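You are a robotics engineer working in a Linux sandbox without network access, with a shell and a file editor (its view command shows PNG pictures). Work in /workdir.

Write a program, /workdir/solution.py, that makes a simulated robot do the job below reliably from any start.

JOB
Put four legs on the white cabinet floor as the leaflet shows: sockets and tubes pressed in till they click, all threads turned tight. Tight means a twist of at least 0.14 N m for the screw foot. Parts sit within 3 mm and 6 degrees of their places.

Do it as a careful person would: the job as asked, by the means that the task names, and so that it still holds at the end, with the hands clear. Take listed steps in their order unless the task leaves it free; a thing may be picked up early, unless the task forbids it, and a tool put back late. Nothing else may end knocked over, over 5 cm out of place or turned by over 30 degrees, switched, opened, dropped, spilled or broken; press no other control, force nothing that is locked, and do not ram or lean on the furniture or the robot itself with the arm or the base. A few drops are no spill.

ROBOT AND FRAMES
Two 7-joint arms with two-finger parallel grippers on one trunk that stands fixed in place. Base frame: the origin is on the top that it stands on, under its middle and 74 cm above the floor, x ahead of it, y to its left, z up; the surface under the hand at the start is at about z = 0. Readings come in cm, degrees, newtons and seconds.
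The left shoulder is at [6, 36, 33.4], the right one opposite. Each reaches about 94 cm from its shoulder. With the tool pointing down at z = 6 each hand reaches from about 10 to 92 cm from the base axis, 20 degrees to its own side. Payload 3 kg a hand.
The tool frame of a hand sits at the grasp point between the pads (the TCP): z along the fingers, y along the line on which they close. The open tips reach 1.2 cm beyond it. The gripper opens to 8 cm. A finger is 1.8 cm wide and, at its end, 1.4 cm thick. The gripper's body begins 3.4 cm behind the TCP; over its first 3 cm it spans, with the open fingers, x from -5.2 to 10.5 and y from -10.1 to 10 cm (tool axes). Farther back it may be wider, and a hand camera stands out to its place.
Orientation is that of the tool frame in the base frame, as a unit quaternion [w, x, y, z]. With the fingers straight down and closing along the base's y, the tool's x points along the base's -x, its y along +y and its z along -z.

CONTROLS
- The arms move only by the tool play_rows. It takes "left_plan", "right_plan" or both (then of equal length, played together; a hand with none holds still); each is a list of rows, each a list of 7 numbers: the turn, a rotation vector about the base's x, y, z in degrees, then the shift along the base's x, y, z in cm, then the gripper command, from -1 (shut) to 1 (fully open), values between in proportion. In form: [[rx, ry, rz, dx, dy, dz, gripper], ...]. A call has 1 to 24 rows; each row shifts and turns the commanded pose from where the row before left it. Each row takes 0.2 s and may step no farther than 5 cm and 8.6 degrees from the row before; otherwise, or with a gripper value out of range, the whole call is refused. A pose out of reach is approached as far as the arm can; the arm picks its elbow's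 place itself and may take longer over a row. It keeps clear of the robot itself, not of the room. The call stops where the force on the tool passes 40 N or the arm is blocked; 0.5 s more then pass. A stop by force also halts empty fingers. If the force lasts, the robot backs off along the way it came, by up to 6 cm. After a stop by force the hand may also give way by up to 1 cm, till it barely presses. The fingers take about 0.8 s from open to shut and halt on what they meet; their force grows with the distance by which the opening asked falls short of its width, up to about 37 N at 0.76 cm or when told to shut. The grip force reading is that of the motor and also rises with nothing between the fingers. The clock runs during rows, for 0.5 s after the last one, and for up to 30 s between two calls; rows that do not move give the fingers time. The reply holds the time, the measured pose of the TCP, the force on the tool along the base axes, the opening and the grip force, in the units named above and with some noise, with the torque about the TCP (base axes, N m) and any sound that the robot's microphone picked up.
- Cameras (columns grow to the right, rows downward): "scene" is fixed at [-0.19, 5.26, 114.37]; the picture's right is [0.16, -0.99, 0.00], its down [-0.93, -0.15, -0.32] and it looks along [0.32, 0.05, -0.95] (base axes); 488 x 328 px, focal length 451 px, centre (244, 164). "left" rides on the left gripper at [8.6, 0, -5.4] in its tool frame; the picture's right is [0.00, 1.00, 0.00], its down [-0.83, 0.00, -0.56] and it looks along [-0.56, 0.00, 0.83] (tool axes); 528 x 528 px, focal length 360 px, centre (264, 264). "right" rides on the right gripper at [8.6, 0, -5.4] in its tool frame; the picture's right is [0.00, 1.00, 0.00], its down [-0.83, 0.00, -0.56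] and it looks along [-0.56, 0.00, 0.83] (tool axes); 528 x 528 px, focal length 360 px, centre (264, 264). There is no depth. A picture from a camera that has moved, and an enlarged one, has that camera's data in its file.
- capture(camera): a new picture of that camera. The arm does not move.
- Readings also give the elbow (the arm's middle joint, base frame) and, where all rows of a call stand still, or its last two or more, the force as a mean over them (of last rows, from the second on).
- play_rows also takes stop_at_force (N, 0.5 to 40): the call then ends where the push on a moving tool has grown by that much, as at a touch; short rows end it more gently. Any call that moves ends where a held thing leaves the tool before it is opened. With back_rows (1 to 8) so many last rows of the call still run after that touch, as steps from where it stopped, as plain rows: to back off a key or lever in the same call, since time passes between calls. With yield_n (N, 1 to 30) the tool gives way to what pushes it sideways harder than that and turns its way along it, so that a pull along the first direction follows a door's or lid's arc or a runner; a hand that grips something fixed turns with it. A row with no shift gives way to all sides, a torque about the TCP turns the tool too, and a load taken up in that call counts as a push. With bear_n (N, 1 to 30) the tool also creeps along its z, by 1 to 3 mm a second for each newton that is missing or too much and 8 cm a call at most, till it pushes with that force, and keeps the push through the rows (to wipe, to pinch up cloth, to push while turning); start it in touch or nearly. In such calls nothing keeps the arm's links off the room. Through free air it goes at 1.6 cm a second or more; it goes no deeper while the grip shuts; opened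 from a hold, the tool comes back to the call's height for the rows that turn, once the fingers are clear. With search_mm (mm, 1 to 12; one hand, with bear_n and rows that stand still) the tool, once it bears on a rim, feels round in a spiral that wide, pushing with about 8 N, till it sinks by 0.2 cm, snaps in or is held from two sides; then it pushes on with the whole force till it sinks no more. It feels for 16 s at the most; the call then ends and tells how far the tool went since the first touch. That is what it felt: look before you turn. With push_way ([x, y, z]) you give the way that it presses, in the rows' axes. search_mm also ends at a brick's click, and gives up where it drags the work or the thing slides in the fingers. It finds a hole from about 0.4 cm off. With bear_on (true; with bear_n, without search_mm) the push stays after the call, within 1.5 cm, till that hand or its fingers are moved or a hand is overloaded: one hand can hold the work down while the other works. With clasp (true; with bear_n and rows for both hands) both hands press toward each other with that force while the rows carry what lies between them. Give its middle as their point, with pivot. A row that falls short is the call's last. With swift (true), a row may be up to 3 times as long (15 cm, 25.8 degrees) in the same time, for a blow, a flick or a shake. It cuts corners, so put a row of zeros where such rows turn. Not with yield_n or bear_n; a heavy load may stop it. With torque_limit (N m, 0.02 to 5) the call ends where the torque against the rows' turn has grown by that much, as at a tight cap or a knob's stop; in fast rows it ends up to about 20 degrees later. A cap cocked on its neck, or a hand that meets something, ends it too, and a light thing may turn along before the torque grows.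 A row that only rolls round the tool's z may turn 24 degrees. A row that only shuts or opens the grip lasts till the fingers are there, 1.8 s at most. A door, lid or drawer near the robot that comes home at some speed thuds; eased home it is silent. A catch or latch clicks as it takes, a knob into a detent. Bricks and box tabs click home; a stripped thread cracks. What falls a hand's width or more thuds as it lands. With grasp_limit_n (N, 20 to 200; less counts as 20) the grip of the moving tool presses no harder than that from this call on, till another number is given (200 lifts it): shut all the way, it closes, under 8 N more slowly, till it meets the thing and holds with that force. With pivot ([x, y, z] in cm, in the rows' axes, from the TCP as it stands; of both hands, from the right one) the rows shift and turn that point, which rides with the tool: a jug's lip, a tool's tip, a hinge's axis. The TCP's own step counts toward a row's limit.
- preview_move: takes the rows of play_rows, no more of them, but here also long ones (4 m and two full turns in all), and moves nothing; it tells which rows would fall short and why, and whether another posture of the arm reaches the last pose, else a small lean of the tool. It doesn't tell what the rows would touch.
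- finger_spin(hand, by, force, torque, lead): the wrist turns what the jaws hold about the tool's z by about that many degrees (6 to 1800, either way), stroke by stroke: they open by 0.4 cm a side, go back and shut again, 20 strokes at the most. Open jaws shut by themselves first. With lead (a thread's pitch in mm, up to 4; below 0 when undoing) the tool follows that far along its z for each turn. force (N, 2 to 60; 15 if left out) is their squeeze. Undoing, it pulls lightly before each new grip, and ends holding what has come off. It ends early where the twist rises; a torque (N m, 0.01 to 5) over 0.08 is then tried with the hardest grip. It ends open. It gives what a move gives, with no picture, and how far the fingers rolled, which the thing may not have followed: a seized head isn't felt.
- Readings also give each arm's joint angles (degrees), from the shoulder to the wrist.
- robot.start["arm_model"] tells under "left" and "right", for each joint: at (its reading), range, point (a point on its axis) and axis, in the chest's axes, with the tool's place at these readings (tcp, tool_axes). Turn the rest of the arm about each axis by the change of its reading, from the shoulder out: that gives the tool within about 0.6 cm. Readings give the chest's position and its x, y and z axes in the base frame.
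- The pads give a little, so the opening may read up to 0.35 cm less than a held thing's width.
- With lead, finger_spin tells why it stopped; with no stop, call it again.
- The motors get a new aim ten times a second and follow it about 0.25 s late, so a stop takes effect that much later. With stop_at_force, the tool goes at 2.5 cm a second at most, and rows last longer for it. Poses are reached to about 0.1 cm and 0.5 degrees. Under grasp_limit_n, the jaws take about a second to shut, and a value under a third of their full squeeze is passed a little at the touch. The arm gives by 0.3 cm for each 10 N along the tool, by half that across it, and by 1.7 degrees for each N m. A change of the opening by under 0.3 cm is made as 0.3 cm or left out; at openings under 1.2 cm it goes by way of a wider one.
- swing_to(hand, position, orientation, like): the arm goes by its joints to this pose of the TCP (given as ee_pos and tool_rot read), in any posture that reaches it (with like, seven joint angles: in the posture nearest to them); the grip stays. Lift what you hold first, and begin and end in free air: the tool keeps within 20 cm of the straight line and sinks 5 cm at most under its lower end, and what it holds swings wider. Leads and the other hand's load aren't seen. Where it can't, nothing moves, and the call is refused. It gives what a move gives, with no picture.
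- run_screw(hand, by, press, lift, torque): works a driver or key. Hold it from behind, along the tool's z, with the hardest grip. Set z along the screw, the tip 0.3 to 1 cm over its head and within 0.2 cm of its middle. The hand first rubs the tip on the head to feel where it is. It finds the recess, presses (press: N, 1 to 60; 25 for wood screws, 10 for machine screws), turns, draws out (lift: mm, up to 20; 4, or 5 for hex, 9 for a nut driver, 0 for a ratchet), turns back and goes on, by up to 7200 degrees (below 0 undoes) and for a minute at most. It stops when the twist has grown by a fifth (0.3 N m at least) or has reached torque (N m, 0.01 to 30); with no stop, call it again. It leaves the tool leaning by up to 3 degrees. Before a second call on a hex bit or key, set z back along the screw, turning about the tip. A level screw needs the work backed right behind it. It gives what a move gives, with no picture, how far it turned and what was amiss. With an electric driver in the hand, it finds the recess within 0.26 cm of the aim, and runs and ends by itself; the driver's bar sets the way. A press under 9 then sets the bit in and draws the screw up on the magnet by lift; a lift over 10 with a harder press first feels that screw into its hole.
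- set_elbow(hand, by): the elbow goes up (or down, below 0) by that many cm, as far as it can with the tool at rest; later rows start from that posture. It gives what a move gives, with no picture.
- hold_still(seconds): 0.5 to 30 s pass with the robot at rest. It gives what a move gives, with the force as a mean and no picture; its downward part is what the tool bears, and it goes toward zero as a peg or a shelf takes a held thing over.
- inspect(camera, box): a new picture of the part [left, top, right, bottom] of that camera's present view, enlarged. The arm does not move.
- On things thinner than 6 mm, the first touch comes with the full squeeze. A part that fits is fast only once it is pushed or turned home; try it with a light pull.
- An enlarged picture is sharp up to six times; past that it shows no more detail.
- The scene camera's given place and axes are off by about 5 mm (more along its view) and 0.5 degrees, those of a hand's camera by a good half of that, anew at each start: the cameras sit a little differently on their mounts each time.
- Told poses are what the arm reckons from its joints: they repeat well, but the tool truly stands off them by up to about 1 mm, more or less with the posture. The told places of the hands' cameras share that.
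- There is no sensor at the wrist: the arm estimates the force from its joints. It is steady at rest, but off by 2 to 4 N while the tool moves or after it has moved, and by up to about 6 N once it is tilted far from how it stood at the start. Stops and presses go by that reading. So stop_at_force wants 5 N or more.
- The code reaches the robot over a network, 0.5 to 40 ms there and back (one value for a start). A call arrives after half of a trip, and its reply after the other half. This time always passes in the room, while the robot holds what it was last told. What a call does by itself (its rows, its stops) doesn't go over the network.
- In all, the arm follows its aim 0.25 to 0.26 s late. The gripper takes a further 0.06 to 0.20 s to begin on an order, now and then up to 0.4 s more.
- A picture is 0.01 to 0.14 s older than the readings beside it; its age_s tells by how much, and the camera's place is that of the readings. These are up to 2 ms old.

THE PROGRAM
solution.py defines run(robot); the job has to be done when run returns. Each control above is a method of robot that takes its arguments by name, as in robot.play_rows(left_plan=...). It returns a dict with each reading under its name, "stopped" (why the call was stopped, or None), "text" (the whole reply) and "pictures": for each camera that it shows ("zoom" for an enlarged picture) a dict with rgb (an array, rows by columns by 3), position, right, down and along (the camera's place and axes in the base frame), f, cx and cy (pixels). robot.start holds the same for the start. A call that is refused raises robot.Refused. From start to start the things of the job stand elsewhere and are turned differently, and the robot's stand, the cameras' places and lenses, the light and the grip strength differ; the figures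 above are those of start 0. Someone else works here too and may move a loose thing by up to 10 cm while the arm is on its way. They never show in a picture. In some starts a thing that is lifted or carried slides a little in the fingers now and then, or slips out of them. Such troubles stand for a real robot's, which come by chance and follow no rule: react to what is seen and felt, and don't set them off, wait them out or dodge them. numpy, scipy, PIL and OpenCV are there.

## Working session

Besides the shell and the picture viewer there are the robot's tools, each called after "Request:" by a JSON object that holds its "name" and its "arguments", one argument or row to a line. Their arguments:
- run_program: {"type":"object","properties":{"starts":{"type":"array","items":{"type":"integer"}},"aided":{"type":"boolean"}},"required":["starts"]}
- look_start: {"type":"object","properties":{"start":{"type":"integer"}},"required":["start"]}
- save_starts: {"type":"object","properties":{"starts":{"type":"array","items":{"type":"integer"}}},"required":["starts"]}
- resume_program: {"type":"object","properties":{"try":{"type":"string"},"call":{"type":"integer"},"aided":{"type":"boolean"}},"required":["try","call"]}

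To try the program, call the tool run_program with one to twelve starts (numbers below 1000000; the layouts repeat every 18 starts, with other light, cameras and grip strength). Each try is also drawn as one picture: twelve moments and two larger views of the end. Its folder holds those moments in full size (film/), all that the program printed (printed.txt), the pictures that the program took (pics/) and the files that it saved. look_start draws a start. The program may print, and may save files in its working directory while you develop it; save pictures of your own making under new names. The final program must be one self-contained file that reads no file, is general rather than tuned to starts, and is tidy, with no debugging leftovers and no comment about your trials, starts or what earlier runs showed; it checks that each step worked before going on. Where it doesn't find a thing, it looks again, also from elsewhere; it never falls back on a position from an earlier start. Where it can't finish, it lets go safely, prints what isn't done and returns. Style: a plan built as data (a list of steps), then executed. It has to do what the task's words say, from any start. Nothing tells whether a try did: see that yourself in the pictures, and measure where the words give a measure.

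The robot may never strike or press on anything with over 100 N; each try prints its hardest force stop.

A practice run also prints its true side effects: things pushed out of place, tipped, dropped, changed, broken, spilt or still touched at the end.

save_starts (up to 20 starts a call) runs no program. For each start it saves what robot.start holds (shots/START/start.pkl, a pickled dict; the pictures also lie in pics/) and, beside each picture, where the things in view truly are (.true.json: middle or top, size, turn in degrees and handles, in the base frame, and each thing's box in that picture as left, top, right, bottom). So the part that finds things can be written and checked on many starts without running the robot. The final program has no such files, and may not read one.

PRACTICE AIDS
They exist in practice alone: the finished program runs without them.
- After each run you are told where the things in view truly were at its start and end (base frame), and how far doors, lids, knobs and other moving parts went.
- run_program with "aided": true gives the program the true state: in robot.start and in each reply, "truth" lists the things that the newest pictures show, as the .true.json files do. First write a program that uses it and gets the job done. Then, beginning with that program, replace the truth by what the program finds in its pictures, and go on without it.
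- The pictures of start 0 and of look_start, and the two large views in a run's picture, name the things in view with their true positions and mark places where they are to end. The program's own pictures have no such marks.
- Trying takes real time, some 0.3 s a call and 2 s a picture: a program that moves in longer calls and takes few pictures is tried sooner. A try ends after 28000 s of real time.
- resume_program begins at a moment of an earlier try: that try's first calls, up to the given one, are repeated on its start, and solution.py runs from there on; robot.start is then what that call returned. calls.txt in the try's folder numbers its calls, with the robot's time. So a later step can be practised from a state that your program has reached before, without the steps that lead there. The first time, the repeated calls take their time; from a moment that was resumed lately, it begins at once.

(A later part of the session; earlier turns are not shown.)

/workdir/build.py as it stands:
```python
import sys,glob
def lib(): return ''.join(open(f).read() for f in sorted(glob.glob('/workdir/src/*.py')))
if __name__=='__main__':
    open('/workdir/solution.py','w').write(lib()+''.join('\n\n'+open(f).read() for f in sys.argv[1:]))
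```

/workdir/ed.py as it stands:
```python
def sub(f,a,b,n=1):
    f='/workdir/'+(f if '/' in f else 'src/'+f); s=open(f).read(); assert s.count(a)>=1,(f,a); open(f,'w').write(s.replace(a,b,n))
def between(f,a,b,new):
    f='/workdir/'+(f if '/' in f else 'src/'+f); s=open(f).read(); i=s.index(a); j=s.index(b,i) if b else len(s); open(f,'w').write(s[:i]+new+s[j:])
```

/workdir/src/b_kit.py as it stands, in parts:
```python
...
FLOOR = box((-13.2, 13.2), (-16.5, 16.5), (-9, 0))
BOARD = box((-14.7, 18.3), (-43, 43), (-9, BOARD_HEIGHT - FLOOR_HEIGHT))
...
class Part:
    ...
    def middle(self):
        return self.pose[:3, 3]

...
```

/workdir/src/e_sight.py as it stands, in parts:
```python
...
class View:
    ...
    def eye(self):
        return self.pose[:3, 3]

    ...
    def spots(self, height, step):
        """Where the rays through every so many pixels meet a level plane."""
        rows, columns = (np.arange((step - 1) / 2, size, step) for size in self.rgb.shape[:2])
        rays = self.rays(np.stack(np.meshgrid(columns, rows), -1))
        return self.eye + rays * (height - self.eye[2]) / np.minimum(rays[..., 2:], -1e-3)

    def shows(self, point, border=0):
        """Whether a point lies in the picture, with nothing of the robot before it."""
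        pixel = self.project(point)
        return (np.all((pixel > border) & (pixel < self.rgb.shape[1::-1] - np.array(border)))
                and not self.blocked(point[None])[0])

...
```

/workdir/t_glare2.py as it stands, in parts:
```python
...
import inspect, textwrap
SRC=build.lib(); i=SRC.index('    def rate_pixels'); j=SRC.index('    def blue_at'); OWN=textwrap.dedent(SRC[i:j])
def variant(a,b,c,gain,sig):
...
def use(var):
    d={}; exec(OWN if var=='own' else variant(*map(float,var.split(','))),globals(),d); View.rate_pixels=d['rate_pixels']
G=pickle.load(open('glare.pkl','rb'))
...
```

View /workdir/pics/sc1.png

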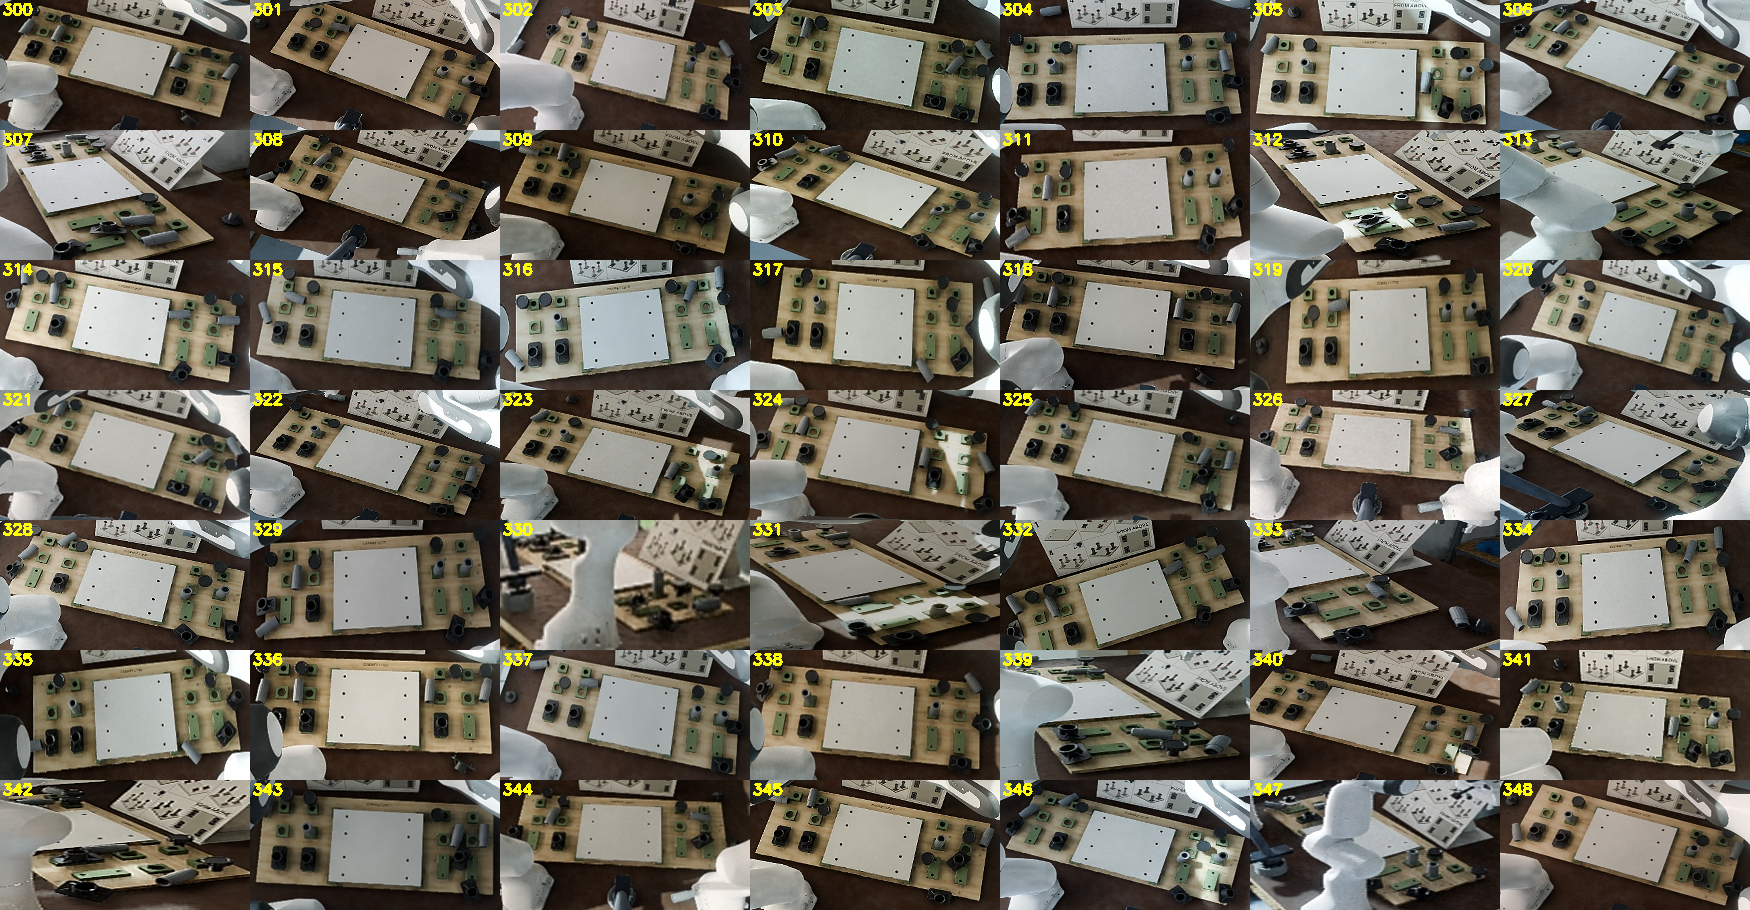

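View /workdir/pics/sc2.png

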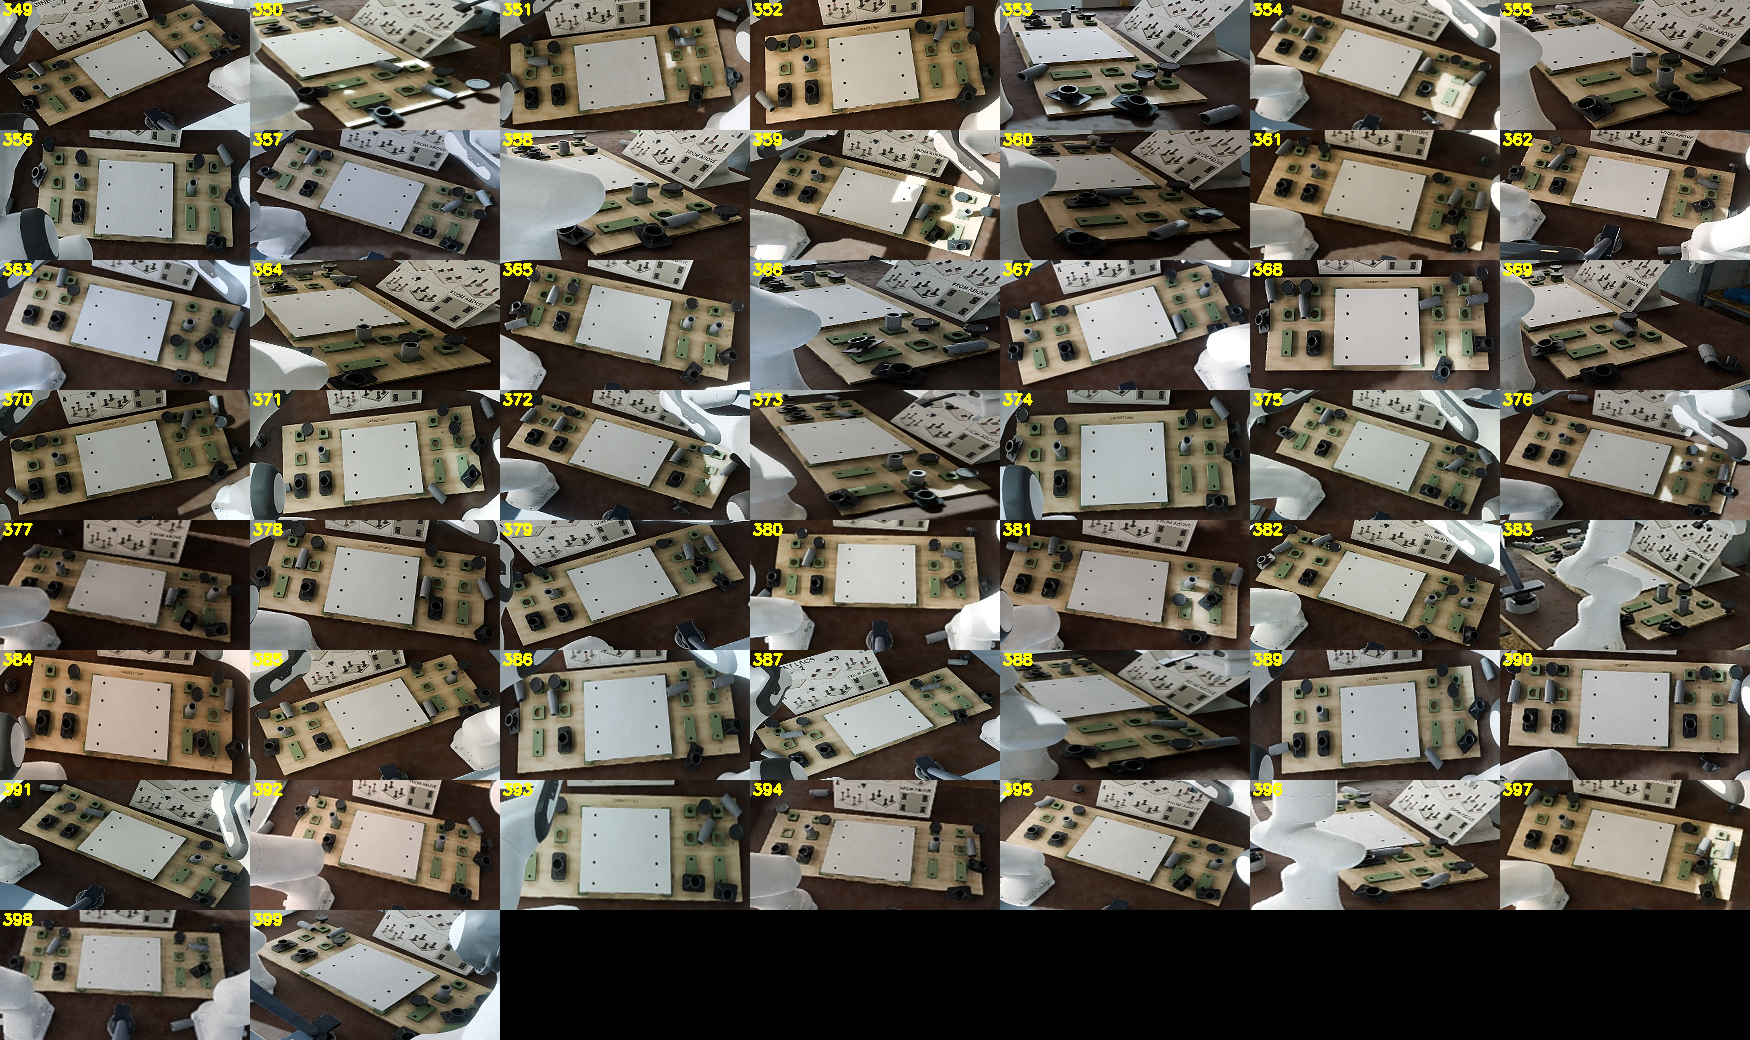

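```bash
cd /workdir && cat > e14.py <<'E'
from ed import *
f='src/e_sight.py'
between(f,"        rating = ((np.interp(light, [0.2, 0.55, 0.85, 1.1]","        spots = self.spots(0, 4)\n","XXX")
E
cat ed.py; sed -n 60,97p src/e_sight.py
```

```text
def sub(f,a,b,n=1):
    f='/workdir/'+(f if '/' in f else 'src/'+f); s=open(f).read(); assert s.count(a)>=1,(f,a); open(f,'w').write(s.replace(a,b,n))
def between(f,a,b,new):
    f='/workdir/'+(f if '/' in f else 'src/'+f); s=open(f).read(); i=s.index(a); j=s.index(b,i) if b else len(s); open(f,'w').write(s[:i]+new+s[j:])
        return ((in_line & nearer).any(1)
                | hidden(points, self.eye, [*self.fingers, *self.bases, *solids]))

    def rate_pixels(self, floor, bench=TABLE, leaflet=()):
        """Rate each pixel: 1 on a part, -1 on what parts lie on, 0 where there is no telling.

        The parts are grey or black. Bench, board and holders are warm or green, though less
        so where sunlight bleaches them. On the white floor, a part is what is dark.
        """
        colours = cv2.GaussianBlur(self.rgb / np.float32(self.arm.white), (0, 0), 0.7)
        smooth = cv2.GaussianBlur(colours, (0, 0), 0.8)
        light = smooth.mean(2)
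        red, green, blue = np.log(smooth + 0.045).transpose(2, 0, 1)
        warmth = red - blue + np.maximum(green - (red + blue) / 2, 0)
        rating = ((np.interp(light, [0.2, 0.55, 0.85, 1.1], [0.2, 0.11, 0, -0.04]) - warmth)
                  / np.interp(light, [0.2, 0.85], [0.1, 0.05]))
        level = (self.spots(floor[2, 3], 1) - floor[:3, 3]) @ floor[:3, :2]
        on_floor = (np.abs(level) < FLOOR.half[:2]).all(2)
        rating[on_floor] = (0.68 - light[on_floor]) / 0.18
        spots = self.spots(0, 4)
        points = spots.reshape(-1, 3)
        unclear = (bench.distance(points) > 0.01) | self.blocked(points, leaflet)
        unclear = cv2.dilate(unclear.reshape(spots.shape[:2]).astype(np.float32), np.ones((3, 3)))
        telling = 1 - cv2.resize(unclear, rating.shape[::-1])
        rating = np.clip(rating, -1, 1).astype(np.float32) * telling
        # Light from the ground tints a part's hollows, so dark gaps in a part count as filled.
        gap = np.ones((int(1.5 * self.focal / self.eye[2]) * 2 + 1,) * 2)
        closed = cv2.morphologyEx(cv2.medianBlur(rating, 3), cv2.MORPH_CLOSE, gap)
        filling = np.where((light < 0.33) & (red - green < 0.12), closed * telling, rating)
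        self.colours, self.rating, self.filling, self.telling = (
            np.round(LEVELS * np.minimum(image, 7)).astype(np.int16)
            for image in (colours, rating, filling, telling))

    def blue_at(self, pixels):
        """How bright some pixels are in blue, on a log scale, and whether they tell anything."""
        return np.log(sample(self.colours, pixels)[..., 2] + 0.05), sample(self.telling, pixels)
```

```bash
cd /workdir && cat > e14.py <<'E'
from ed import *
f='e_sight.py'
between(f,"        The parts are grey or black.","        colours = cv2.GaussianBlur(self.rgb",
'''        The parts are grey or black. Bench, board and holders are warm or green, though less
        so where sunlight bleaches them. The sunlit board throws its warm colour on the parts
        near it. On the white floor, a part is what is dark.
        """
        level = np.abs((self.spots(floor[2, 3], 1) - floor[:3, 3]) @ floor[:3, :2])
        on_floor, on_board = ((level < solid.high[:2]).all(2) for solid in (FLOOR, BOARD))
''')
between(f,"        rating = ((np.interp(light, [0.2, 0.55, 0.85, 1.1]","        rating[on_floor] =",
'''        sunlit = np.float32(on_board & ~on_floor & (light > 1.1))
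        glare = np.minimum(1, 4 * cv2.blur(sunlit, self.window(3)))
        warmth -= glare * np.interp(light, [0.2, 0.55, 0.85, 1.2], [0.12, 0.17, 0.13, 0])
        rating = ((np.interp(light, [0.2, 0.55, 0.85, 1.1], [0.2, 0.11, 0, -0.04]) - warmth)
                  / np.interp(light, [0.2, 0.85], [0.1, 0.05]))
''')
between(f,"        gap = np.ones((int(1.5","        filling = np.where",
'''        gap = np.ones(self.window(1.5))
        closed = cv2.morphologyEx(cv2.medianBlur(rating, 3), cv2.MORPH_CLOSE, gap)
''')
sub(f,"    def shows(self, point, border=0):",'''    def window(self, reach):
        """The size in pixels of a square that reaches about so many cm from its middle."""
        return (int(reach * self.focal / self.eye[2]) * 2 + 1,) * 2

    def shows(self, point, border=0):''')
E
python e14.py && awk 'length>100' src/*.py; sed -n 44,104p src/e_sight.py
sed -i "s#^SRC=build.lib(); i=SRC.index#NEW=View.rate_pixels; SRC=open('src_bak052/e_sight.py').read(); i=SRC.index#; s#^    d={}; exec(OWN if#    if var=='new': View.rate_pixels=NEW; return\n    d={}; exec(OWN if#" t_glare2.py; OMP_NUM_THREADS=1 python t_glare2.py 053_start274,051_start258 own new; python build.py dev/trace.py
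```

```text
        rows, columns = (np.arange((step - 1) / 2, size, step) for size in self.rgb.shape[:2])
        rays = self.rays(np.stack(np.meshgrid(columns, rows), -1))
        return self.eye + rays * (height - self.eye[2]) / np.minimum(rays[..., 2:], -1e-3)

    def window(self, reach):
        """The size in pixels of a square that reaches about so many cm from its middle."""
        return (int(reach * self.focal / self.eye[2]) * 2 + 1,) * 2

    def shows(self, point, border=0):
        """Whether a point lies in the picture, with nothing of the robot before it."""
        pixel = self.project(point)
        return (np.all((pixel > border) & (pixel < self.rgb.shape[1::-1] - np.array(border)))
                and not self.blocked(point[None])[0])

    def blocked(self, points, solids=()):
        """Whether the robot or one of some solids stands before each point."""
        centres, radii = self.links
        along = unit(points - self.eye) @ (centres - self.eye).T
        in_line = np.sum((centres - self.eye) ** 2, 1) - along ** 2 < radii ** 2
        nearer = (along > 0) & (along < length(points - self.eye)[:, None])
        return ((in_line & nearer).any(1)
                | hidden(points, self.eye, [*self.fingers, *self.bases, *solids]))

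    def rate_pixels(self, floor, bench=TABLE, leaflet=()):
        """Rate each pixel: 1 on a part, -1 on what parts lie on, 0 where there is no telling.

        The parts are grey or black. Bench, board and holders are warm or green, though less
        so where sunlight bleaches them. The sunlit board throws its warm colour on the parts
        near it. On the white floor, a part is what is dark.
        """
        level = np.abs((self.spots(floor[2, 3], 1) - floor[:3, 3]) @ floor[:3, :2])
        on_floor, on_board = ((level < solid.high[:2]).all(2) for solid in (FLOOR, BOARD))
        colours = cv2.GaussianBlur(self.rgb / np.float32(self.arm.white), (0, 0), 0.7)
        smooth = cv2.GaussianBlur(colours, (0, 0), 0.8)
        light = smooth.mean(2)
        red, green, blue = np.log(smooth + 0.045).transpose(2, 0, 1)
        warmth = red - blue + np.maximum(green - (red + blue) / 2, 0)
        sunlit = np.float32(on_board & ~on_floor & (light > 1.1))
        glare = np.minimum(1, 4 * cv2.blur(sunlit, self.window(3)))
        warmth -= glare * np.interp(light, [0.2, 0.55, 0.85, 1.2], [0.12, 0.17, 0.13, 0])
        rating = ((np.interp(light, [0.2, 0.55, 0.85, 1.1], [0.2, 0.11, 0, -0.04]) - warmth)
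                  / np.interp(light, [0.2, 0.85], [0.1, 0.05]))
        rating[on_floor] = (0.68 - light[on_floor]) / 0.18
        spots = self.spots(0, 4)
        points = spots.reshape(-1, 3)
        unclear = (bench.distance(points) > 0.01) | self.blocked(points, leaflet)
        unclear = cv2.dilate(unclear.reshape(spots.shape[:2]).astype(np.float32), np.ones((3, 3)))
        telling = 1 - cv2.resize(unclear, rating.shape[::-1])
        rating = np.clip(rating, -1, 1).astype(np.float32) * telling
        # Light from the ground tints a part's hollows, so dark gaps in a part count as filled.
        gap = np.ones(self.window(1.5))
        closed = cv2.morphologyEx(cv2.medianBlur(rating, 3), cv2.MORPH_CLOSE, gap)
        filling = np.where((light < 0.33) & (red - green < 0.12), closed * telling, rating)
        self.colours, self.rating, self.filling, self.telling = (
            np.round(LEVELS * np.minimum(image, 7)).astype(np.int16)
            for image in (colours, rating, filling, telling))

    def blue_at(self, pixels):
        """How bright some pixels are in blue, on a log scale, and whether they tell anything."""
        return np.log(sample(self.colours, pixels)[..., 2] + 0.05), sample(self.telling, pixels)

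053_start274
   own                      11 10s q [0.37 0.51 0.6  0.66 0.7 ] MISS [('tube', [33.9, -10.2, 5.6], 0)] 
   new                      12 10s q [0.45 0.51 0.54 0.6  0.66]  
051_start258
   own                      12 9s q [0.58 0.59 0.67 0.67 0.71]  
   new                      12 9s q [0.49 0.58 0.67 0.68 0.68]  
```

Request:
{"name": "run_program", "arguments": {
  "starts": [305,312,323,324,331,346,350,354,359,373,376,397],
  "aided": true
}}

```text
start 305: the program ran to its end; ended at 1695 s after 819 calls; force stops 2, the hardest at 41 N; side effects: none; picture: runs/060_start305/film.png
truly, at the start (base frame, cm): leg socket middle [28.0, 36.5, 3.8], turned -90.0 degrees; leg socket middle [28.0, 47.0, 3.8], turned -90.0 degrees; leg socket middle [24.5, -16.2, 3.5], turned 75.0 degrees; leg socket middle [22.4, -25.7, 3.5], turned -158.0 degrees; leg tube middle [38.0, 36.5, 5.6], turned -90.0 degrees; leg tube middle [46.6, 52.3, 3.2], turned -42.0 degrees; leg tube middle [33.8, -8.2, 3.2], turned 167.0 degrees; leg tube middle [38.0, -23.0, 5.6], turned -90.0 degrees; screw foot middle [46.7, 36.5, 3.8], turned -90.0 degrees; screw foot middle [62.2, 45.2, 2.3], turned 41.0 degrees; screw foot middle [45.7, -19.5, 3.8], turned 62.0 degrees; screw foot middle [41.6, -30.5, 3.8], turned -37.0 degrees; leg leaflet middle [64.5, 12.2, 13.3], turned -89.0 degrees; cabinet floor middle [33.7, 12.0, 2.4], turned -90.0 degrees; leg kit board middle [35.5, 12.0, 1.8], turned -90.0 degrees
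truly, at the end (base frame, cm): leg socket middle [41.2, 0.5, 4.3], turned -90.0 degrees; leg socket middle [26.2, 23.5, 4.3], turned -90.0 degrees; leg socket middle [41.2, 23.5, 4.3], turned -90.0 degrees; leg socket middle [26.2, 0.5, 4.3], turned 90.0 degrees; leg tube middle [41.2, 23.5, 8.3], turned -120.0 degrees; leg tube middle [26.2, 23.5, 8.3], turned -60.0 degrees; leg tube middle [26.2, 0.5, 8.3], turned -60.0 degrees; leg tube middle [41.2, 0.5, 8.3], turned -74.0 degrees; screw foot middle [41.2, 23.5, 11.7], turned -134.0 degrees; screw foot middle [26.2, 0.5, 11.7], turned 154.0 degrees; screw foot middle [41.2, 0.5, 11.7], turned 93.0 degrees; screw foot middle [26.2, 23.5, 11.7], turned -33.0 degrees
Setback in "screw in the near right foot": the foot slipped out of the fingers.
All four legs are fitted and tight.

start 312: the program ran to its end; ended at 1706 s after 830 calls; force stops 0; side effects: none; picture: runs/060_start312/film.png
truly, at the start (base frame, cm): leg socket middle [28.0, 31.5, 3.8], turned -90.0 degrees; leg socket middle [28.0, 42.0, 3.8], turned -90.0 degrees; leg socket middle [27.5, -37.1, 2.8], turned 36.0 degrees; leg socket middle [27.6, -23.3, 3.5], turned 115.0 degrees; leg tube middle [38.0, 31.5, 5.6], turned -90.0 degrees; leg tube middle [25.2, 48.8, 3.2], turned 95.0 degrees; leg tube middle [38.0, -17.5, 5.6], turned -90.0 degrees; leg tube middle [43.8, -34.0, 3.2], turned -116.0 degrees; screw foot middle [46.7, 31.5, 3.8], turned -90.0 degrees; screw foot middle [40.0, 58.4, 2.3], turned -56.0 degrees; screw foot middle [43.7, -20.1, 3.8], turned 0.0 degrees; screw foot middle [50.8, -28.7, 3.8], turned 113.0 degrees; leg leaflet middle [65.5, 2.2, 13.3], turned -89.0 degrees; cabinet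 floor middle [33.7, 7.0, 2.4], turned -90.0 degrees; leg kit board middle [35.5, 7.0, 1.8], turned -90.0 degrees
truly, at the end (base frame, cm): leg socket middle [41.2, -4.5, 4.3], turned -90.0 degrees; leg socket middle [26.2, 18.5, 4.3], turned -90.0 degrees; leg socket middle [26.2, -4.5, 4.3], turned 90.0 degrees; leg socket middle [41.2, 18.5, 4.3], turned 90.0 degrees; leg tube middle [41.2, 18.5, 8.3], turned -105.0 degrees; leg tube middle [26.2, -4.5, 8.3], turned -42.0 degrees; leg tube middle [41.2, -4.5, 8.3], turned -60.0 degrees; leg tube middle [26.2, 18.5, 8.3], turned -84.0 degrees; screw foot middle [26.2, 18.5, 11.7], turned -28.0 degrees; screw foot middle [26.2, -4.5, 11.7], turned -18.0 degrees; screw foot middle [41.2, -4.5, 11.7], turned 1.0 degrees; screw foot middle [41.2, 18.5, 11.7], turned 158.0 degrees
Setback in "press in the near right socket": the fingers did not close on the socket as planned.
Setback in "press in the near right tube": the tube slipped out of the fingers.
All four legs are fitted and tight.

start 323: the program ran to its end; ended at 1599 s after 720 calls; force stops 2, the hardest at 40 N; side effects: none; picture: runs/060_start323/film.png
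truly, at the start (base frame, cm): leg socket middle [28.0, 36.5, 3.8], turned -90.0 degrees; leg socket middle [28.0, 47.0, 3.8], turned -90.0 degrees; leg socket middle [24.5, -16.2, 3.5], turned 75.0 degrees; leg socket middle [22.4, -25.7, 3.5], turned -158.0 degrees; leg tube middle [38.0, 36.5, 5.6], turned -90.0 degrees; leg tube middle [46.6, 52.3, 3.2], turned -42.0 degrees; leg tube middle [33.8, -8.2, 3.2], turned 167.0 degrees; leg tube middle [38.0, -23.0, 5.6], turned -90.0 degrees; screw foot middle [46.7, 36.5, 3.8], turned -90.0 degrees; screw foot middle [62.2, 45.2, 2.3], turned 41.0 degrees; screw foot middle [45.7, -19.5, 3.8], turned 62.0 degrees; screw foot middle [41.6, -30.5, 3.8], turned -37.0 degrees; leg leaflet middle [64.5, 12.2, 13.3], turned -89.0 degrees; cabinet floor middle [33.7, 12.0, 2.4], turned -90.0 degrees; leg kit board middle [35.5, 12.0, 1.8], turned -90.0 degrees
truly, at the end (base frame, cm): leg socket middle [41.2, 23.5, 4.3], turned -90.0 degrees; leg socket middle [26.2, 23.5, 4.3], turned -90.0 degrees; leg socket middle [41.2, 0.5, 4.3], turned 90.0 degrees; leg socket middle [26.2, 0.5, 4.3], turned 90.0 degrees; leg tube middle [41.2, 23.5, 8.3], turned -120.0 degrees; leg tube middle [26.2, 23.5, 8.3], turned -90.0 degrees; leg tube middle [26.2, 0.5, 8.3], turned 1.0 degrees; leg tube middle [41.2, 0.5, 8.3], turned -76.0 degrees; screw foot middle [41.2, 23.5, 11.7], turned -90.0 degrees; screw foot middle [26.2, 0.5, 11.7], turned -26.0 degrees; screw foot middle [41.2, 0.5, 11.7], turned 94.0 degrees; screw foot middle [26.2, 23.5, 11.7], turned -37.0 degrees
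All four legs are fitted and tight.

start 324: the program ran to its end; ended at 1671 s after 805 calls; force stops 2, the hardest at 43 N; side effects: none; picture: runs/060_start324/film.png
truly, at the start (base frame, cm): leg socket middle [28.0, 36.5, 3.8], turned -90.0 degrees; leg socket middle [30.6, 54.7, 3.6], turned -80.0 degrees; leg socket middle [28.0, -12.5, 3.8], turned -90.0 degrees; leg socket middle [21.6, -31.5, 2.8], turned -142.0 degrees; leg tube middle [39.7, 41.2, 3.2], turned -91.0 degrees; leg tube middle [49.4, 52.1, 3.2], turned -163.0 degrees; leg tube middle [35.3, -8.2, 3.2], turned 72.0 degrees; leg tube middle [38.0, -30.7, 3.2], turned 117.0 degrees; screw foot middle [46.7, 36.5, 3.8], turned -90.0 degrees; screw foot middle [50.4, 44.5, 3.8], turned -137.0 degrees; screw foot middle [49.9, -8.6, 3.8], turned 95.0 degrees; screw foot middle [47.2, -27.0, 3.8], turned 122.0 degrees; leg leaflet middle [65.4, 14.8, 13.3], turned -90.0 degrees; cabinet floor middle [33.7, 12.0, 2.4], turned -90.0 degrees; leg kit board middle [35.5, 12.0, 1.8], turned -90.0 degrees
truly, at the end (base frame, cm): leg socket middle [26.2, 23.5, 4.3], turned -90.0 degrees; leg socket middle [41.2, 23.5, 4.3], turned -90.0 degrees; leg socket middle [41.2, 0.5, 4.3], turned -90.0 degrees; leg socket middle [26.2, 0.5, 4.3], turned 90.0 degrees; leg tube middle [26.2, 0.5, 8.3], turned -118.0 degrees; leg tube middle [41.2, 0.5, 8.3], turned -169.0 degrees; leg tube middle [26.2, 23.5, 8.3], turned -68.0 degrees; leg tube middle [41.2, 23.5, 8.3], turned -120.0 degrees; screw foot middle [26.2, 0.5, 11.7], turned -117.0 degrees; screw foot middle [41.2, 23.5, 11.7], turned -119.0 degrees; screw foot middle [41.2, 0.5, 11.7], turned 125.0 degrees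; screw foot middle [26.2, 23.5, 11.7], turned 132.0 degrees
Setback in "screw in the near right foot": the left arm was stopped on its way: stopped (left hand): the held thing left the tool; the commanded pose is now the measured one.
All four legs are fitted and tight.

start 331: the program ran to its end; ended at 1642 s after 738 calls; force stops 0; side effects: none; picture: runs/060_start331/film.png
truly, at the start (base frame, cm): leg socket middle [28.0, 16.5, 3.8], turned -90.0 degrees; leg socket middle [33.4, 34.4, 3.6], turned -105.0 degrees; leg socket middle [19.4, -41.3, 3.6], turned 170.0 degrees; leg socket middle [24.6, -50.6, 3.6], turned 87.0 degrees; leg tube middle [48.7, 22.8, 3.2], turned -89.0 degrees; leg tube middle [38.0, 27.0, 5.6], turned -90.0 degrees; leg tube middle [26.3, -27.7, 3.2], turned -97.0 degrees; leg tube middle [38.0, -43.0, 5.6], turned -90.0 degrees; screw foot middle [45.3, 13.4, 3.8], turned 11.0 degrees; screw foot middle [49.5, 31.6, 3.8], turned 8.0 degrees; screw foot middle [49.9, -32.9, 3.8], turned -112.0 degrees; screw foot middle [42.4, -50.7, 3.8], turned 14.0 degrees; leg leaflet middle [64.6, -10.1, 13.3], turned -92.0 degrees
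truly, at the end (base frame, cm): leg socket middle [41.2, -19.5, 4.3], turned -90.0 degrees; leg socket middle [41.2, 3.5, 4.3], turned -90.0 degrees; leg socket middle [26.2, -19.5, 4.3], turned -90.0 degrees; leg socket middle [26.2, 3.5, 4.3], turned 90.0 degrees; leg tube middle [26.2, 3.5, 8.3], turned -60.0 degrees; leg tube middle [41.2, -19.5, 8.3], turned 165.0 degrees; leg tube middle [26.2, -19.5, 8.3], turned 70.0 degrees; leg tube middle [41.2, 3.5, 8.3], turned 30.0 degrees; screw foot middle [41.2, -19.5, 11.7], turned -3.0 degrees; screw foot middle [26.2, 3.5, 11.7], turned -23.0 degrees; screw foot middle [41.2, 3.5, 11.7], turned -45.0 degrees; screw foot middle [26.2, -19.5, 11.7], turned 121.0 degrees
All four legs are fitted and tight.

start 346: the program ran to its end; ended at 1604 s after 768 calls; force stops 1, the hardest at 40 N; side effects: none; picture: runs/060_start346/film.png
truly, at the start (base frame, cm): leg socket middle [28.0, 36.5, 3.8], turned -90.0 degrees; leg socket middle [29.6, 55.9, 2.8], turned -114.0 degrees; leg socket middle [17.6, -14.0, 2.8], turned 144.0 degrees; leg socket middle [23.6, -29.2, 3.5], turned 103.0 degrees; leg tube middle [49.1, 40.2, 3.2], turned -124.0 degrees; leg tube middle [38.9, 53.1, 3.2], turned -117.0 degrees; leg tube middle [33.9, -10.2, 5.6], turned 151.0 degrees; leg tube middle [38.0, -23.0, 5.6], turned -90.0 degrees; screw foot middle [46.1, 33.2, 3.8], turned -98.0 degrees; screw foot middle [49.4, 53.6, 3.8], turned -40.0 degrees; screw foot middle [41.6, -16.2, 3.8], turned 140.0 degrees; screw foot middle [49.7, -20.6, 3.8], turned 88.0 degrees; leg leaflet middle [65.7, 10.2, 13.3], turned -89.0 degrees; cabinet floor middle [33.7, 12.0, 2.4], turned -90.0 degrees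; leg kit board middle [35.5, 12.0, 1.8], turned -90.0 degrees
truly, at the end (base frame, cm): leg socket middle [41.2, 0.5, 4.3], turned -90.0 degrees; leg socket middle [41.2, 23.5, 4.3], turned -90.0 degrees; leg socket middle [26.2, 23.5, 4.3], turned 90.0 degrees; leg socket middle [26.2, 0.5, 4.3], turned 90.0 degrees; leg tube middle [26.2, 0.5, 8.3], turned 45.0 degrees; leg tube middle [26.2, 23.5, 8.3], turned -28.0 degrees; leg tube middle [41.2, 0.5, 8.3], turned 180.0 degrees; leg tube middle [41.2, 23.5, 8.3], turned -119.0 degrees; screw foot middle [41.2, 23.5, 11.7], turned -151.0 degrees; screw foot middle [26.2, 0.5, 11.7], turned -113.0 degrees; screw foot middle [26.2, 23.5, 11.7], turned 156.0 degrees; screw foot middle [41.2, 0.5, 11.7], turned 119.0 degrees
Setback in "press in the near right tube": the tube did not go into its place.
All four legs are fitted and tight.

start 350: the program ran to its end; ended at 1494 s after 687 calls; force stops 1, the hardest at 45 N; side effects: none; picture: runs/060_start350/film.png
truly, at the start (base frame, cm): leg socket middle [28.0, 26.5, 3.8], turned -90.0 degrees; leg socket middle [36.0, 47.2, 2.0], turned 95.0 degrees; leg socket middle [18.6, -23.0, 2.8], turned 66.0 degrees; leg socket middle [27.4, -40.0, 2.9], turned -179.0 degrees; leg tube middle [40.6, 30.9, 3.2], turned -81.0 degrees; leg tube middle [46.4, 44.6, 3.2], turned 105.0 degrees; leg tube middle [41.7, -18.9, 3.2], turned -166.0 degrees; leg tube middle [42.9, -37.7, 3.2], turned 9.0 degrees; screw foot middle [47.2, 29.8, 3.8], turned -19.0 degrees; screw foot middle [46.7, 37.0, 3.8], turned -90.0 degrees; screw foot middle [49.9, -29.6, 3.8], turned 95.0 degrees; screw foot middle [51.6, -39.8, 3.8], turned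 57.0 degrees; leg leaflet middle [63.2, 4.9, 13.3], turned -90.0 degrees
truly, at the end (base frame, cm): leg socket middle [41.2, -9.5, 4.3], turned -90.0 degrees; leg socket middle [41.2, 13.5, 4.3], turned 90.0 degrees; leg socket middle [26.2, 13.5, 4.3], turned -90.0 degrees; leg socket middle [26.2, -9.5, 4.3], turned 90.0 degrees; leg tube middle [26.2, 13.5, 8.3], turned -14.0 degrees; leg tube middle [41.2, 13.5, 8.3], turned 75.0 degrees; leg tube middle [26.2, -9.5, 8.3], turned -68.0 degrees; leg tube middle [41.2, -9.5, 8.3], turned -90.0 degrees; screw foot middle [26.2, 13.5, 11.7], turned -45.0 degrees; screw foot middle [26.2, -9.5, 11.7], turned -147.0 degrees; screw foot middle [41.2, -9.5, 11.7], turned 141.0 degrees; screw foot middle [41.2, 13.5, 11.7], turned 103.0 degrees
All four legs are fitted and tight.

start 354: the program ran to its end; ended at 1613 s after 769 calls; force stops 2, the hardest at 44 N; side effects: none; picture: runs/060_start354/film.png
truly, at the start (base frame, cm): leg socket middle [28.0, 36.5, 3.8], turned -90.0 degrees; leg socket middle [28.0, 47.0, 3.8], turned -90.0 degrees; leg socket middle [28.0, -12.5, 3.8], turned -90.0 degrees; leg socket middle [14.4, -19.8, 2.4], turned 152.0 degrees; leg tube middle [38.5, 40.6, 3.2], turned -89.0 degrees; leg tube middle [38.0, 53.9, 3.2], turned -95.0 degrees; leg tube middle [40.0, -8.5, 3.2], turned -94.0 degrees; leg tube middle [40.9, -29.4, 3.2], turned 75.0 degrees; screw foot middle [46.1, 39.6, 3.8], turned 151.0 degrees; screw foot middle [46.6, 54.1, 3.8], turned 179.0 degrees; screw foot middle [46.7, -17.9, 3.8], turned 111.0 degrees; screw foot middle [47.5, -29.3, 3.8], turned 120.0 degrees; leg leaflet middle [65.3, 13.8, 13.3], turned -91.0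 degrees; cabinet floor middle [33.7, 12.0, 2.4], turned -90.0 degrees; leg kit board middle [35.5, 12.0, 1.8], turned -90.0 degrees
truly, at the end (base frame, cm): leg socket middle [41.2, 23.5, 4.3], turned -90.0 degrees; leg socket middle [26.2, 23.5, 4.3], turned -90.0 degrees; leg socket middle [41.2, 0.5, 4.3], turned -90.0 degrees; leg socket middle [26.2, 0.5, 4.3], turned 90.0 degrees; leg tube middle [26.2, 23.5, 8.3], turned -150.0 degrees; leg tube middle [41.2, 23.5, 8.3], turned 49.0 degrees; leg tube middle [26.2, 0.5, 8.3], turned 75.0 degrees; leg tube middle [41.2, 0.5, 8.3], turned 89.0 degrees; screw foot middle [26.2, 0.5, 11.7], turned 78.0 degrees; screw foot middle [41.2, 23.5, 11.7], turned 90.0 degrees; screw foot middle [41.2, 0.5, 11.7], turned 144.0 degrees; screw foot middle [26.2, 23.5, 11.7], turned 129.0 degrees
All four legs are fitted and tight.

start 359: the program ran to its end; ended at 1637 s after 763 calls; force stops 1, the hardest at 43 N; side effects: none; picture: runs/060_start359/film.png
truly, at the start (base frame, cm): leg socket middle [28.0, 36.5, 3.8], turned -90.0 degrees; leg socket middle [28.0, 47.0, 3.8], turned -90.0 degrees; leg socket middle [24.5, -16.2, 3.5], turned 75.0 degrees; leg socket middle [22.4, -25.7, 3.5], turned -158.0 degrees; leg tube middle [38.0, 36.5, 5.6], turned -90.0 degrees; leg tube middle [46.6, 52.2, 3.2], turned -42.0 degrees; leg tube middle [33.8, -8.2, 3.2], turned 167.0 degrees; leg tube middle [38.0, -23.0, 5.6], turned -90.0 degrees; screw foot middle [46.7, 36.5, 3.8], turned -90.0 degrees; screw foot middle [62.2, 45.2, 2.3], turned 41.0 degrees; screw foot middle [45.7, -19.5, 3.8], turned 62.0 degrees; screw foot middle [41.6, -30.5, 3.8], turned -37.0 degrees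; leg leaflet middle [64.5, 12.2, 13.3], turned -89.0 degrees; cabinet floor middle [33.7, 12.0, 2.4], turned -90.0 degrees; leg kit board middle [35.5, 12.0, 1.8], turned -90.0 degrees
truly, at the end (base frame, cm): leg socket middle [41.2, 0.5, 4.3], turned -90.0 degrees; leg socket middle [26.2, 23.5, 4.3], turned -90.0 degrees; leg socket middle [41.2, 23.5, 4.3], turned -90.0 degrees; leg socket middle [26.2, 0.5, 4.3], turned 90.0 degrees; leg tube middle [41.2, 23.5, 8.3], turned -120.0 degrees; leg tube middle [26.2, 23.5, 8.3], turned -29.0 degrees; leg tube middle [26.2, 0.5, 8.3], turned -84.0 degrees; leg tube middle [41.2, 0.5, 8.3], turned -75.0 degrees; screw foot middle [41.2, 23.5, 11.7], turned -106.0 degrees; screw foot middle [26.2, 0.5, 11.7], turned 112.0 degrees; screw foot middle [41.2, 0.5, 11.7], turned 95.0 degrees; screw foot middle [26.2, 23.5, 11.7], turned -36.0 degrees
Setback in "press in the near left tube": a tube no longer lies where it was seen.
All four legs are fitted and tight.

start 373: the program ran to its end; ended at 1534 s after 698 calls; force stops 1, the hardest at 43 N; side effects: none; picture: runs/060_start373/film.png
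truly, at the start (base frame, cm): leg socket middle [28.0, 26.5, 3.8], turned -90.0 degrees; leg socket middle [28.0, 37.0, 3.8], turned -90.0 degrees; leg socket middle [20.7, -35.2, 3.5], turned -174.0 degrees; leg socket middle [36.4, -40.0, 2.8], turned -172.0 degrees; leg tube middle [42.3, 24.0, 3.2], turned -171.0 degrees; leg tube middle [46.5, 47.8, 2.4], turned -164.0 degrees; leg tube middle [38.0, -22.5, 5.6], turned -90.0 degrees; leg tube middle [38.0, -33.0, 5.6], turned -90.0 degrees; screw foot middle [39.5, 33.6, 3.8], turned -53.0 degrees; screw foot middle [30.7, 56.2, 2.3], turned 44.0 degrees; screw foot middle [46.7, -22.5, 3.8], turned -90.0 degrees; screw foot middle [49.8, -34.3, 3.8], turned 42.0 degrees; leg leaflet middle [64.7, -5.4, 13.3], turned -87.0 degrees; cabinet floor middle [33.7, 2.0, 2.4], turned -90.0 degrees; leg kit board middle [35.5, 2.0, 1.8], turned -90.0 degrees
truly, at the end (base frame, cm): leg socket middle [41.2, -9.5, 4.3], turned -90.0 degrees; leg socket middle [41.2, 13.5, 4.3], turned -90.0 degrees; leg socket middle [26.2, -9.5, 4.3], turned 90.0 degrees; leg socket middle [26.2, 13.5, 4.3], turned -90.0 degrees; leg tube middle [26.2, -9.5, 8.3], turned -36.0 degrees; leg tube middle [26.2, 13.5, 8.3], turned 152.0 degrees; leg tube middle [41.2, -9.5, 8.3], turned -75.0 degrees; leg tube middle [41.2, 13.5, 8.3], turned 0.0 degrees; screw foot middle [26.2, 13.5, 11.7], turned -83.0 degrees; screw foot middle [26.2, -9.5, 11.7], turned -48.0 degrees; screw foot middle [41.2, -9.5, 11.7], turned -89.0 degrees; screw foot middle [41.2, 13.5, 11.7], turned 103.0 degrees
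All four legs are fitted and tight.

start 376: the program ran to its end; ended at 1711 s after 826 calls; force stops 0; side effects: none; picture: runs/060_start376/film.png
truly, at the start (base frame, cm): leg socket middle [28.0, 36.5, 3.8], turned -90.0 degrees; leg socket middle [28.0, 47.0, 3.8], turned -90.0 degrees; leg socket middle [18.0, -22.4, 2.8], turned 16.0 degrees; leg socket middle [30.8, -29.9, 2.9], turned -7.0 degrees; leg tube middle [38.0, 36.5, 5.6], turned -90.0 degrees; leg tube middle [63.5, 40.2, 1.7], turned 8.0 degrees; leg tube middle [38.0, -12.5, 5.6], turned -90.0 degrees; leg tube middle [39.2, -27.0, 3.2], turned 71.0 degrees; screw foot middle [45.2, 32.4, 3.8], turned -180.0 degrees; screw foot middle [49.2, 51.4, 3.8], turned 174.0 degrees; screw foot middle [46.7, -12.5, 3.8], turned -90.0 degrees; screw foot middle [48.1, -29.7, 3.8], turned 131.0 degrees; leg leaflet middle [65.4, 10.5, 13.3], turned -91.0 degrees; cabinet floor middle [33.7, 12.0, 2.4], turned -90.0 degrees; leg kit board middle [35.5, 12.0, 1.8], turned -90.0 degrees
truly, at the end (base frame, cm): leg socket middle [41.2, 23.5, 4.3], turned -90.0 degrees; leg socket middle [26.2, 0.5, 4.3], turned -90.0 degrees; leg socket middle [26.2, 23.5, 4.3], turned -90.0 degrees; leg socket middle [41.2, 0.5, 4.3], turned -90.0 degrees; leg tube middle [41.2, 23.5, 8.3], turned -120.0 degrees; leg tube middle [26.2, 0.5, 8.3], turned 19.0 degrees; leg tube middle [41.2, 0.5, 8.3], turned -90.0 degrees; leg tube middle [26.2, 23.5, 8.3], turned -73.0 degrees; screw foot middle [26.2, 23.5, 11.7], turned -165.0 degrees; screw foot middle [26.2, 0.5, 11.7], turned 85.0 degrees; screw foot middle [41.2, 0.5, 11.7], turned -60.0 degrees; screw foot middle [41.2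, 23.5, 11.7], turned 133.0 degrees
Setback in "press in the near right socket": the socket slipped out of the fingers.
Setback in "screw in the far right foot": the foot cannot be put down as it is held.
All four legs are fitted and tight.

start 397: the program ran to its end; ended at 1513 s after 689 calls; force stops 2, the hardest at 43 N; side effects: none; picture: runs/060_start397/film.png
truly, at the start (base frame, cm): leg socket middle [28.0, 36.5, 3.8], turned -90.0 degrees; leg socket middle [28.0, 47.0, 3.8], turned -90.0 degrees; leg socket middle [31.2, -18.3, 3.5], turned -115.0 degrees; leg socket middle [19.6, -22.6, 2.8], turned 114.0 degrees; leg tube middle [38.0, 36.5, 5.6], turned -90.0 degrees; leg tube middle [46.7, 53.1, 3.2], turned 73.0 degrees; leg tube middle [39.3, -17.3, 3.2], turned 75.0 degrees; leg tube middle [39.9, -27.0, 3.2], turned 86.0 degrees; screw foot middle [49.8, 37.1, 3.8], turned 11.0 degrees; screw foot middle [50.8, 45.8, 3.8], turned 81.0 degrees; screw foot middle [46.1, -9.3, 3.8], turned -10.0 degrees; screw foot middle [61.5, -25.4, 2.3], turned -67.0 degrees; leg leaflet middle [65.3, 18.6, 13.3], turned -88.0 degrees; cabinet floor middle [33.7, 12.0, 2.4], turned -90.0 degrees; leg kit board middle [35.5, 12.0, 1.8], turned -90.0 degrees
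truly, at the end (base frame, cm): leg socket middle [26.2, 23.5, 4.3], turned -90.0 degrees; leg socket middle [26.2, 0.5, 4.3], turned -90.0 degrees; leg socket middle [41.2, 23.5, 4.3], turned -90.0 degrees; leg socket middle [41.2, 0.5, 4.3], turned 90.0 degrees; leg tube middle [41.2, 0.5, 8.3], turned -165.0 degrees; leg tube middle [26.2, 23.5, 8.3], turned -84.0 degrees; leg tube middle [26.2, 0.5, 8.3], turned -90.0 degrees; leg tube middle [41.2, 23.5, 8.3], turned -167.0 degrees; screw foot middle [26.2, 23.5, 11.7], turned 142.0 degrees; screw foot middle [41.2, 23.5, 11.7], turned 97.0 degrees; screw foot middle [41.2, 0.5, 11.7], turned 20.0 degrees; screw foot middle [26.2, 0.5, 11.7], turned 46.0 degrees
All four legs are fitted and tight.
```

```bash
cd /workdir; export OMP_NUM_THREADS=1 OPENBLAS_NUM_THREADS=1; python t_glare2.py 060_start305,060_start312,060_start323,060_start324,060_start331,060_start346 own new > a.txt 2>&1 & python t_glare2.py 060_start350,060_start354,060_start359,060_start373,060_start376,060_start397 own new > b.txt 2>&1; wait; cat a.txt b.txt; grep -H "SETBACK\|pop\|thud\|crack\|MOVED" runs/060_*/log.txt | cut -c1-210
```

```text
060_start305
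   own                      12 8s q [0.57 0.61 0.71 0.76 0.8 ]  
   new                      12 6s q [0.57 0.61 0.71 0.75 0.81]  
060_start312
   own                      12 7s q [0.6  0.67 0.71 0.74 0.77]  
   new                      12 8s q [0.6  0.67 0.71 0.74 0.77]  
060_start323
   own                      12 7s q [0.28 0.58 0.58 0.7  0.72]  
   new                      12 8s q [0.58 0.69 0.7  0.72 0.74]  
060_start324
   own                      11 8s q [0.47 0.52 0.54 0.6  0.64] MISS [('foot', [47.2, -27.0, 3.8], 0)] 
   new                      11 8s q [0.47 0.52 0.56 0.59 0.64] MISS [('foot', [47.2, -27.0, 3.8], 0)] 
060_start331
   own                      12 7s q [0.4  0.4  0.53 0.56 0.6 ]  
   new                      12 7s q [0.4  0.4  0.53 0.56 0.6 ]  
060_start346
   own                      12 10s q [0.55 0.56 0.6  0.61 0.61]  
   new                      12 9s q [0.56 0.6  0.61 0.61 0.78]  
060_start350
   own                      12 10s q [0.45 0.46 0.48 0.53 0.55]  
   new                      12 9s q [0.45 0.48 0.52 0.52 0.54]  
060_start354
   own                      12 7s q [0.52 0.61 0.62 0.62 0.63]  
   new                      12 8s q [0.52 0.61 0.62 0.62 0.63]  
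060_start359
   own                      12 8s q [0.74 0.79 0.79 0.83 0.85]  
   new                      12 8s q [0.74 0.79 0.79 0.83 0.87]  
060_start373
   own                      12 7s q [0.53 0.69 0.7  0.73 0.82]  
   new                      12 7s q [0.53 0.69 0.7  0.73 0.82]  
060_start376
   own                      12 7s q [0.6  0.65 0.7  0.71 0.77] MISS [('tube', [38.0, -12.5, 5.6], 0)] FALSE [('tube', [38.0, -12.5, 5.9], 179, 0.57)]
   new                      12 7s q [0.65 0.7  0.71 0.76 0.76]  
060_start397
   own                      12 8s q [0.61 0.64 0.65 0.71 0.73]  
   new                      12 8s q [0.63 0.7  0.71 0.71 0.73]  
runs/060_start305/log.txt:1292.6     SETBACK in carry : the foot slipped out of the fingers view 103 call 623
runs/060_start312/log.txt: 290.2    SETBACK in pick_up : the fingers did not close on the socket as planned view 36 call 176
runs/060_start312/log.txt: 612.5    SETBACK in pick_up : the tube slipped out of the fingers view 77 call 376
runs/060_start324/log.txt:1337.7     SETBACK in carry : the left arm was stopped on its way: stopped (left hand): the held thing left the tool; the commanded pose is now the measured one view 115 call 641
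runs/060_start324/log.txt:1337.7    SETBACK in carry : the foot slipped out of the fingers view 115 call 641
runs/060_start346/log.txt: 561.5    SETBACK in put_in : the tube did not go into its place view 66 call 348
runs/060_start359/log.txt: 454.4     SETBACK in recognise : a tube no longer lies where it was seen view 52 call 272
runs/060_start376/log.txt: 286.4     SETBACK in carry : the socket slipped out of the fingers view 36 call 181
runs/060_start376/log.txt: 746.5     SETBACK in carry : the foot cannot be put down as it is held view 86 call 450
runs/060_start376/log.txt: 746.5    SETBACK in carry : the foot slipped out of the fingers view 86 call 450
```

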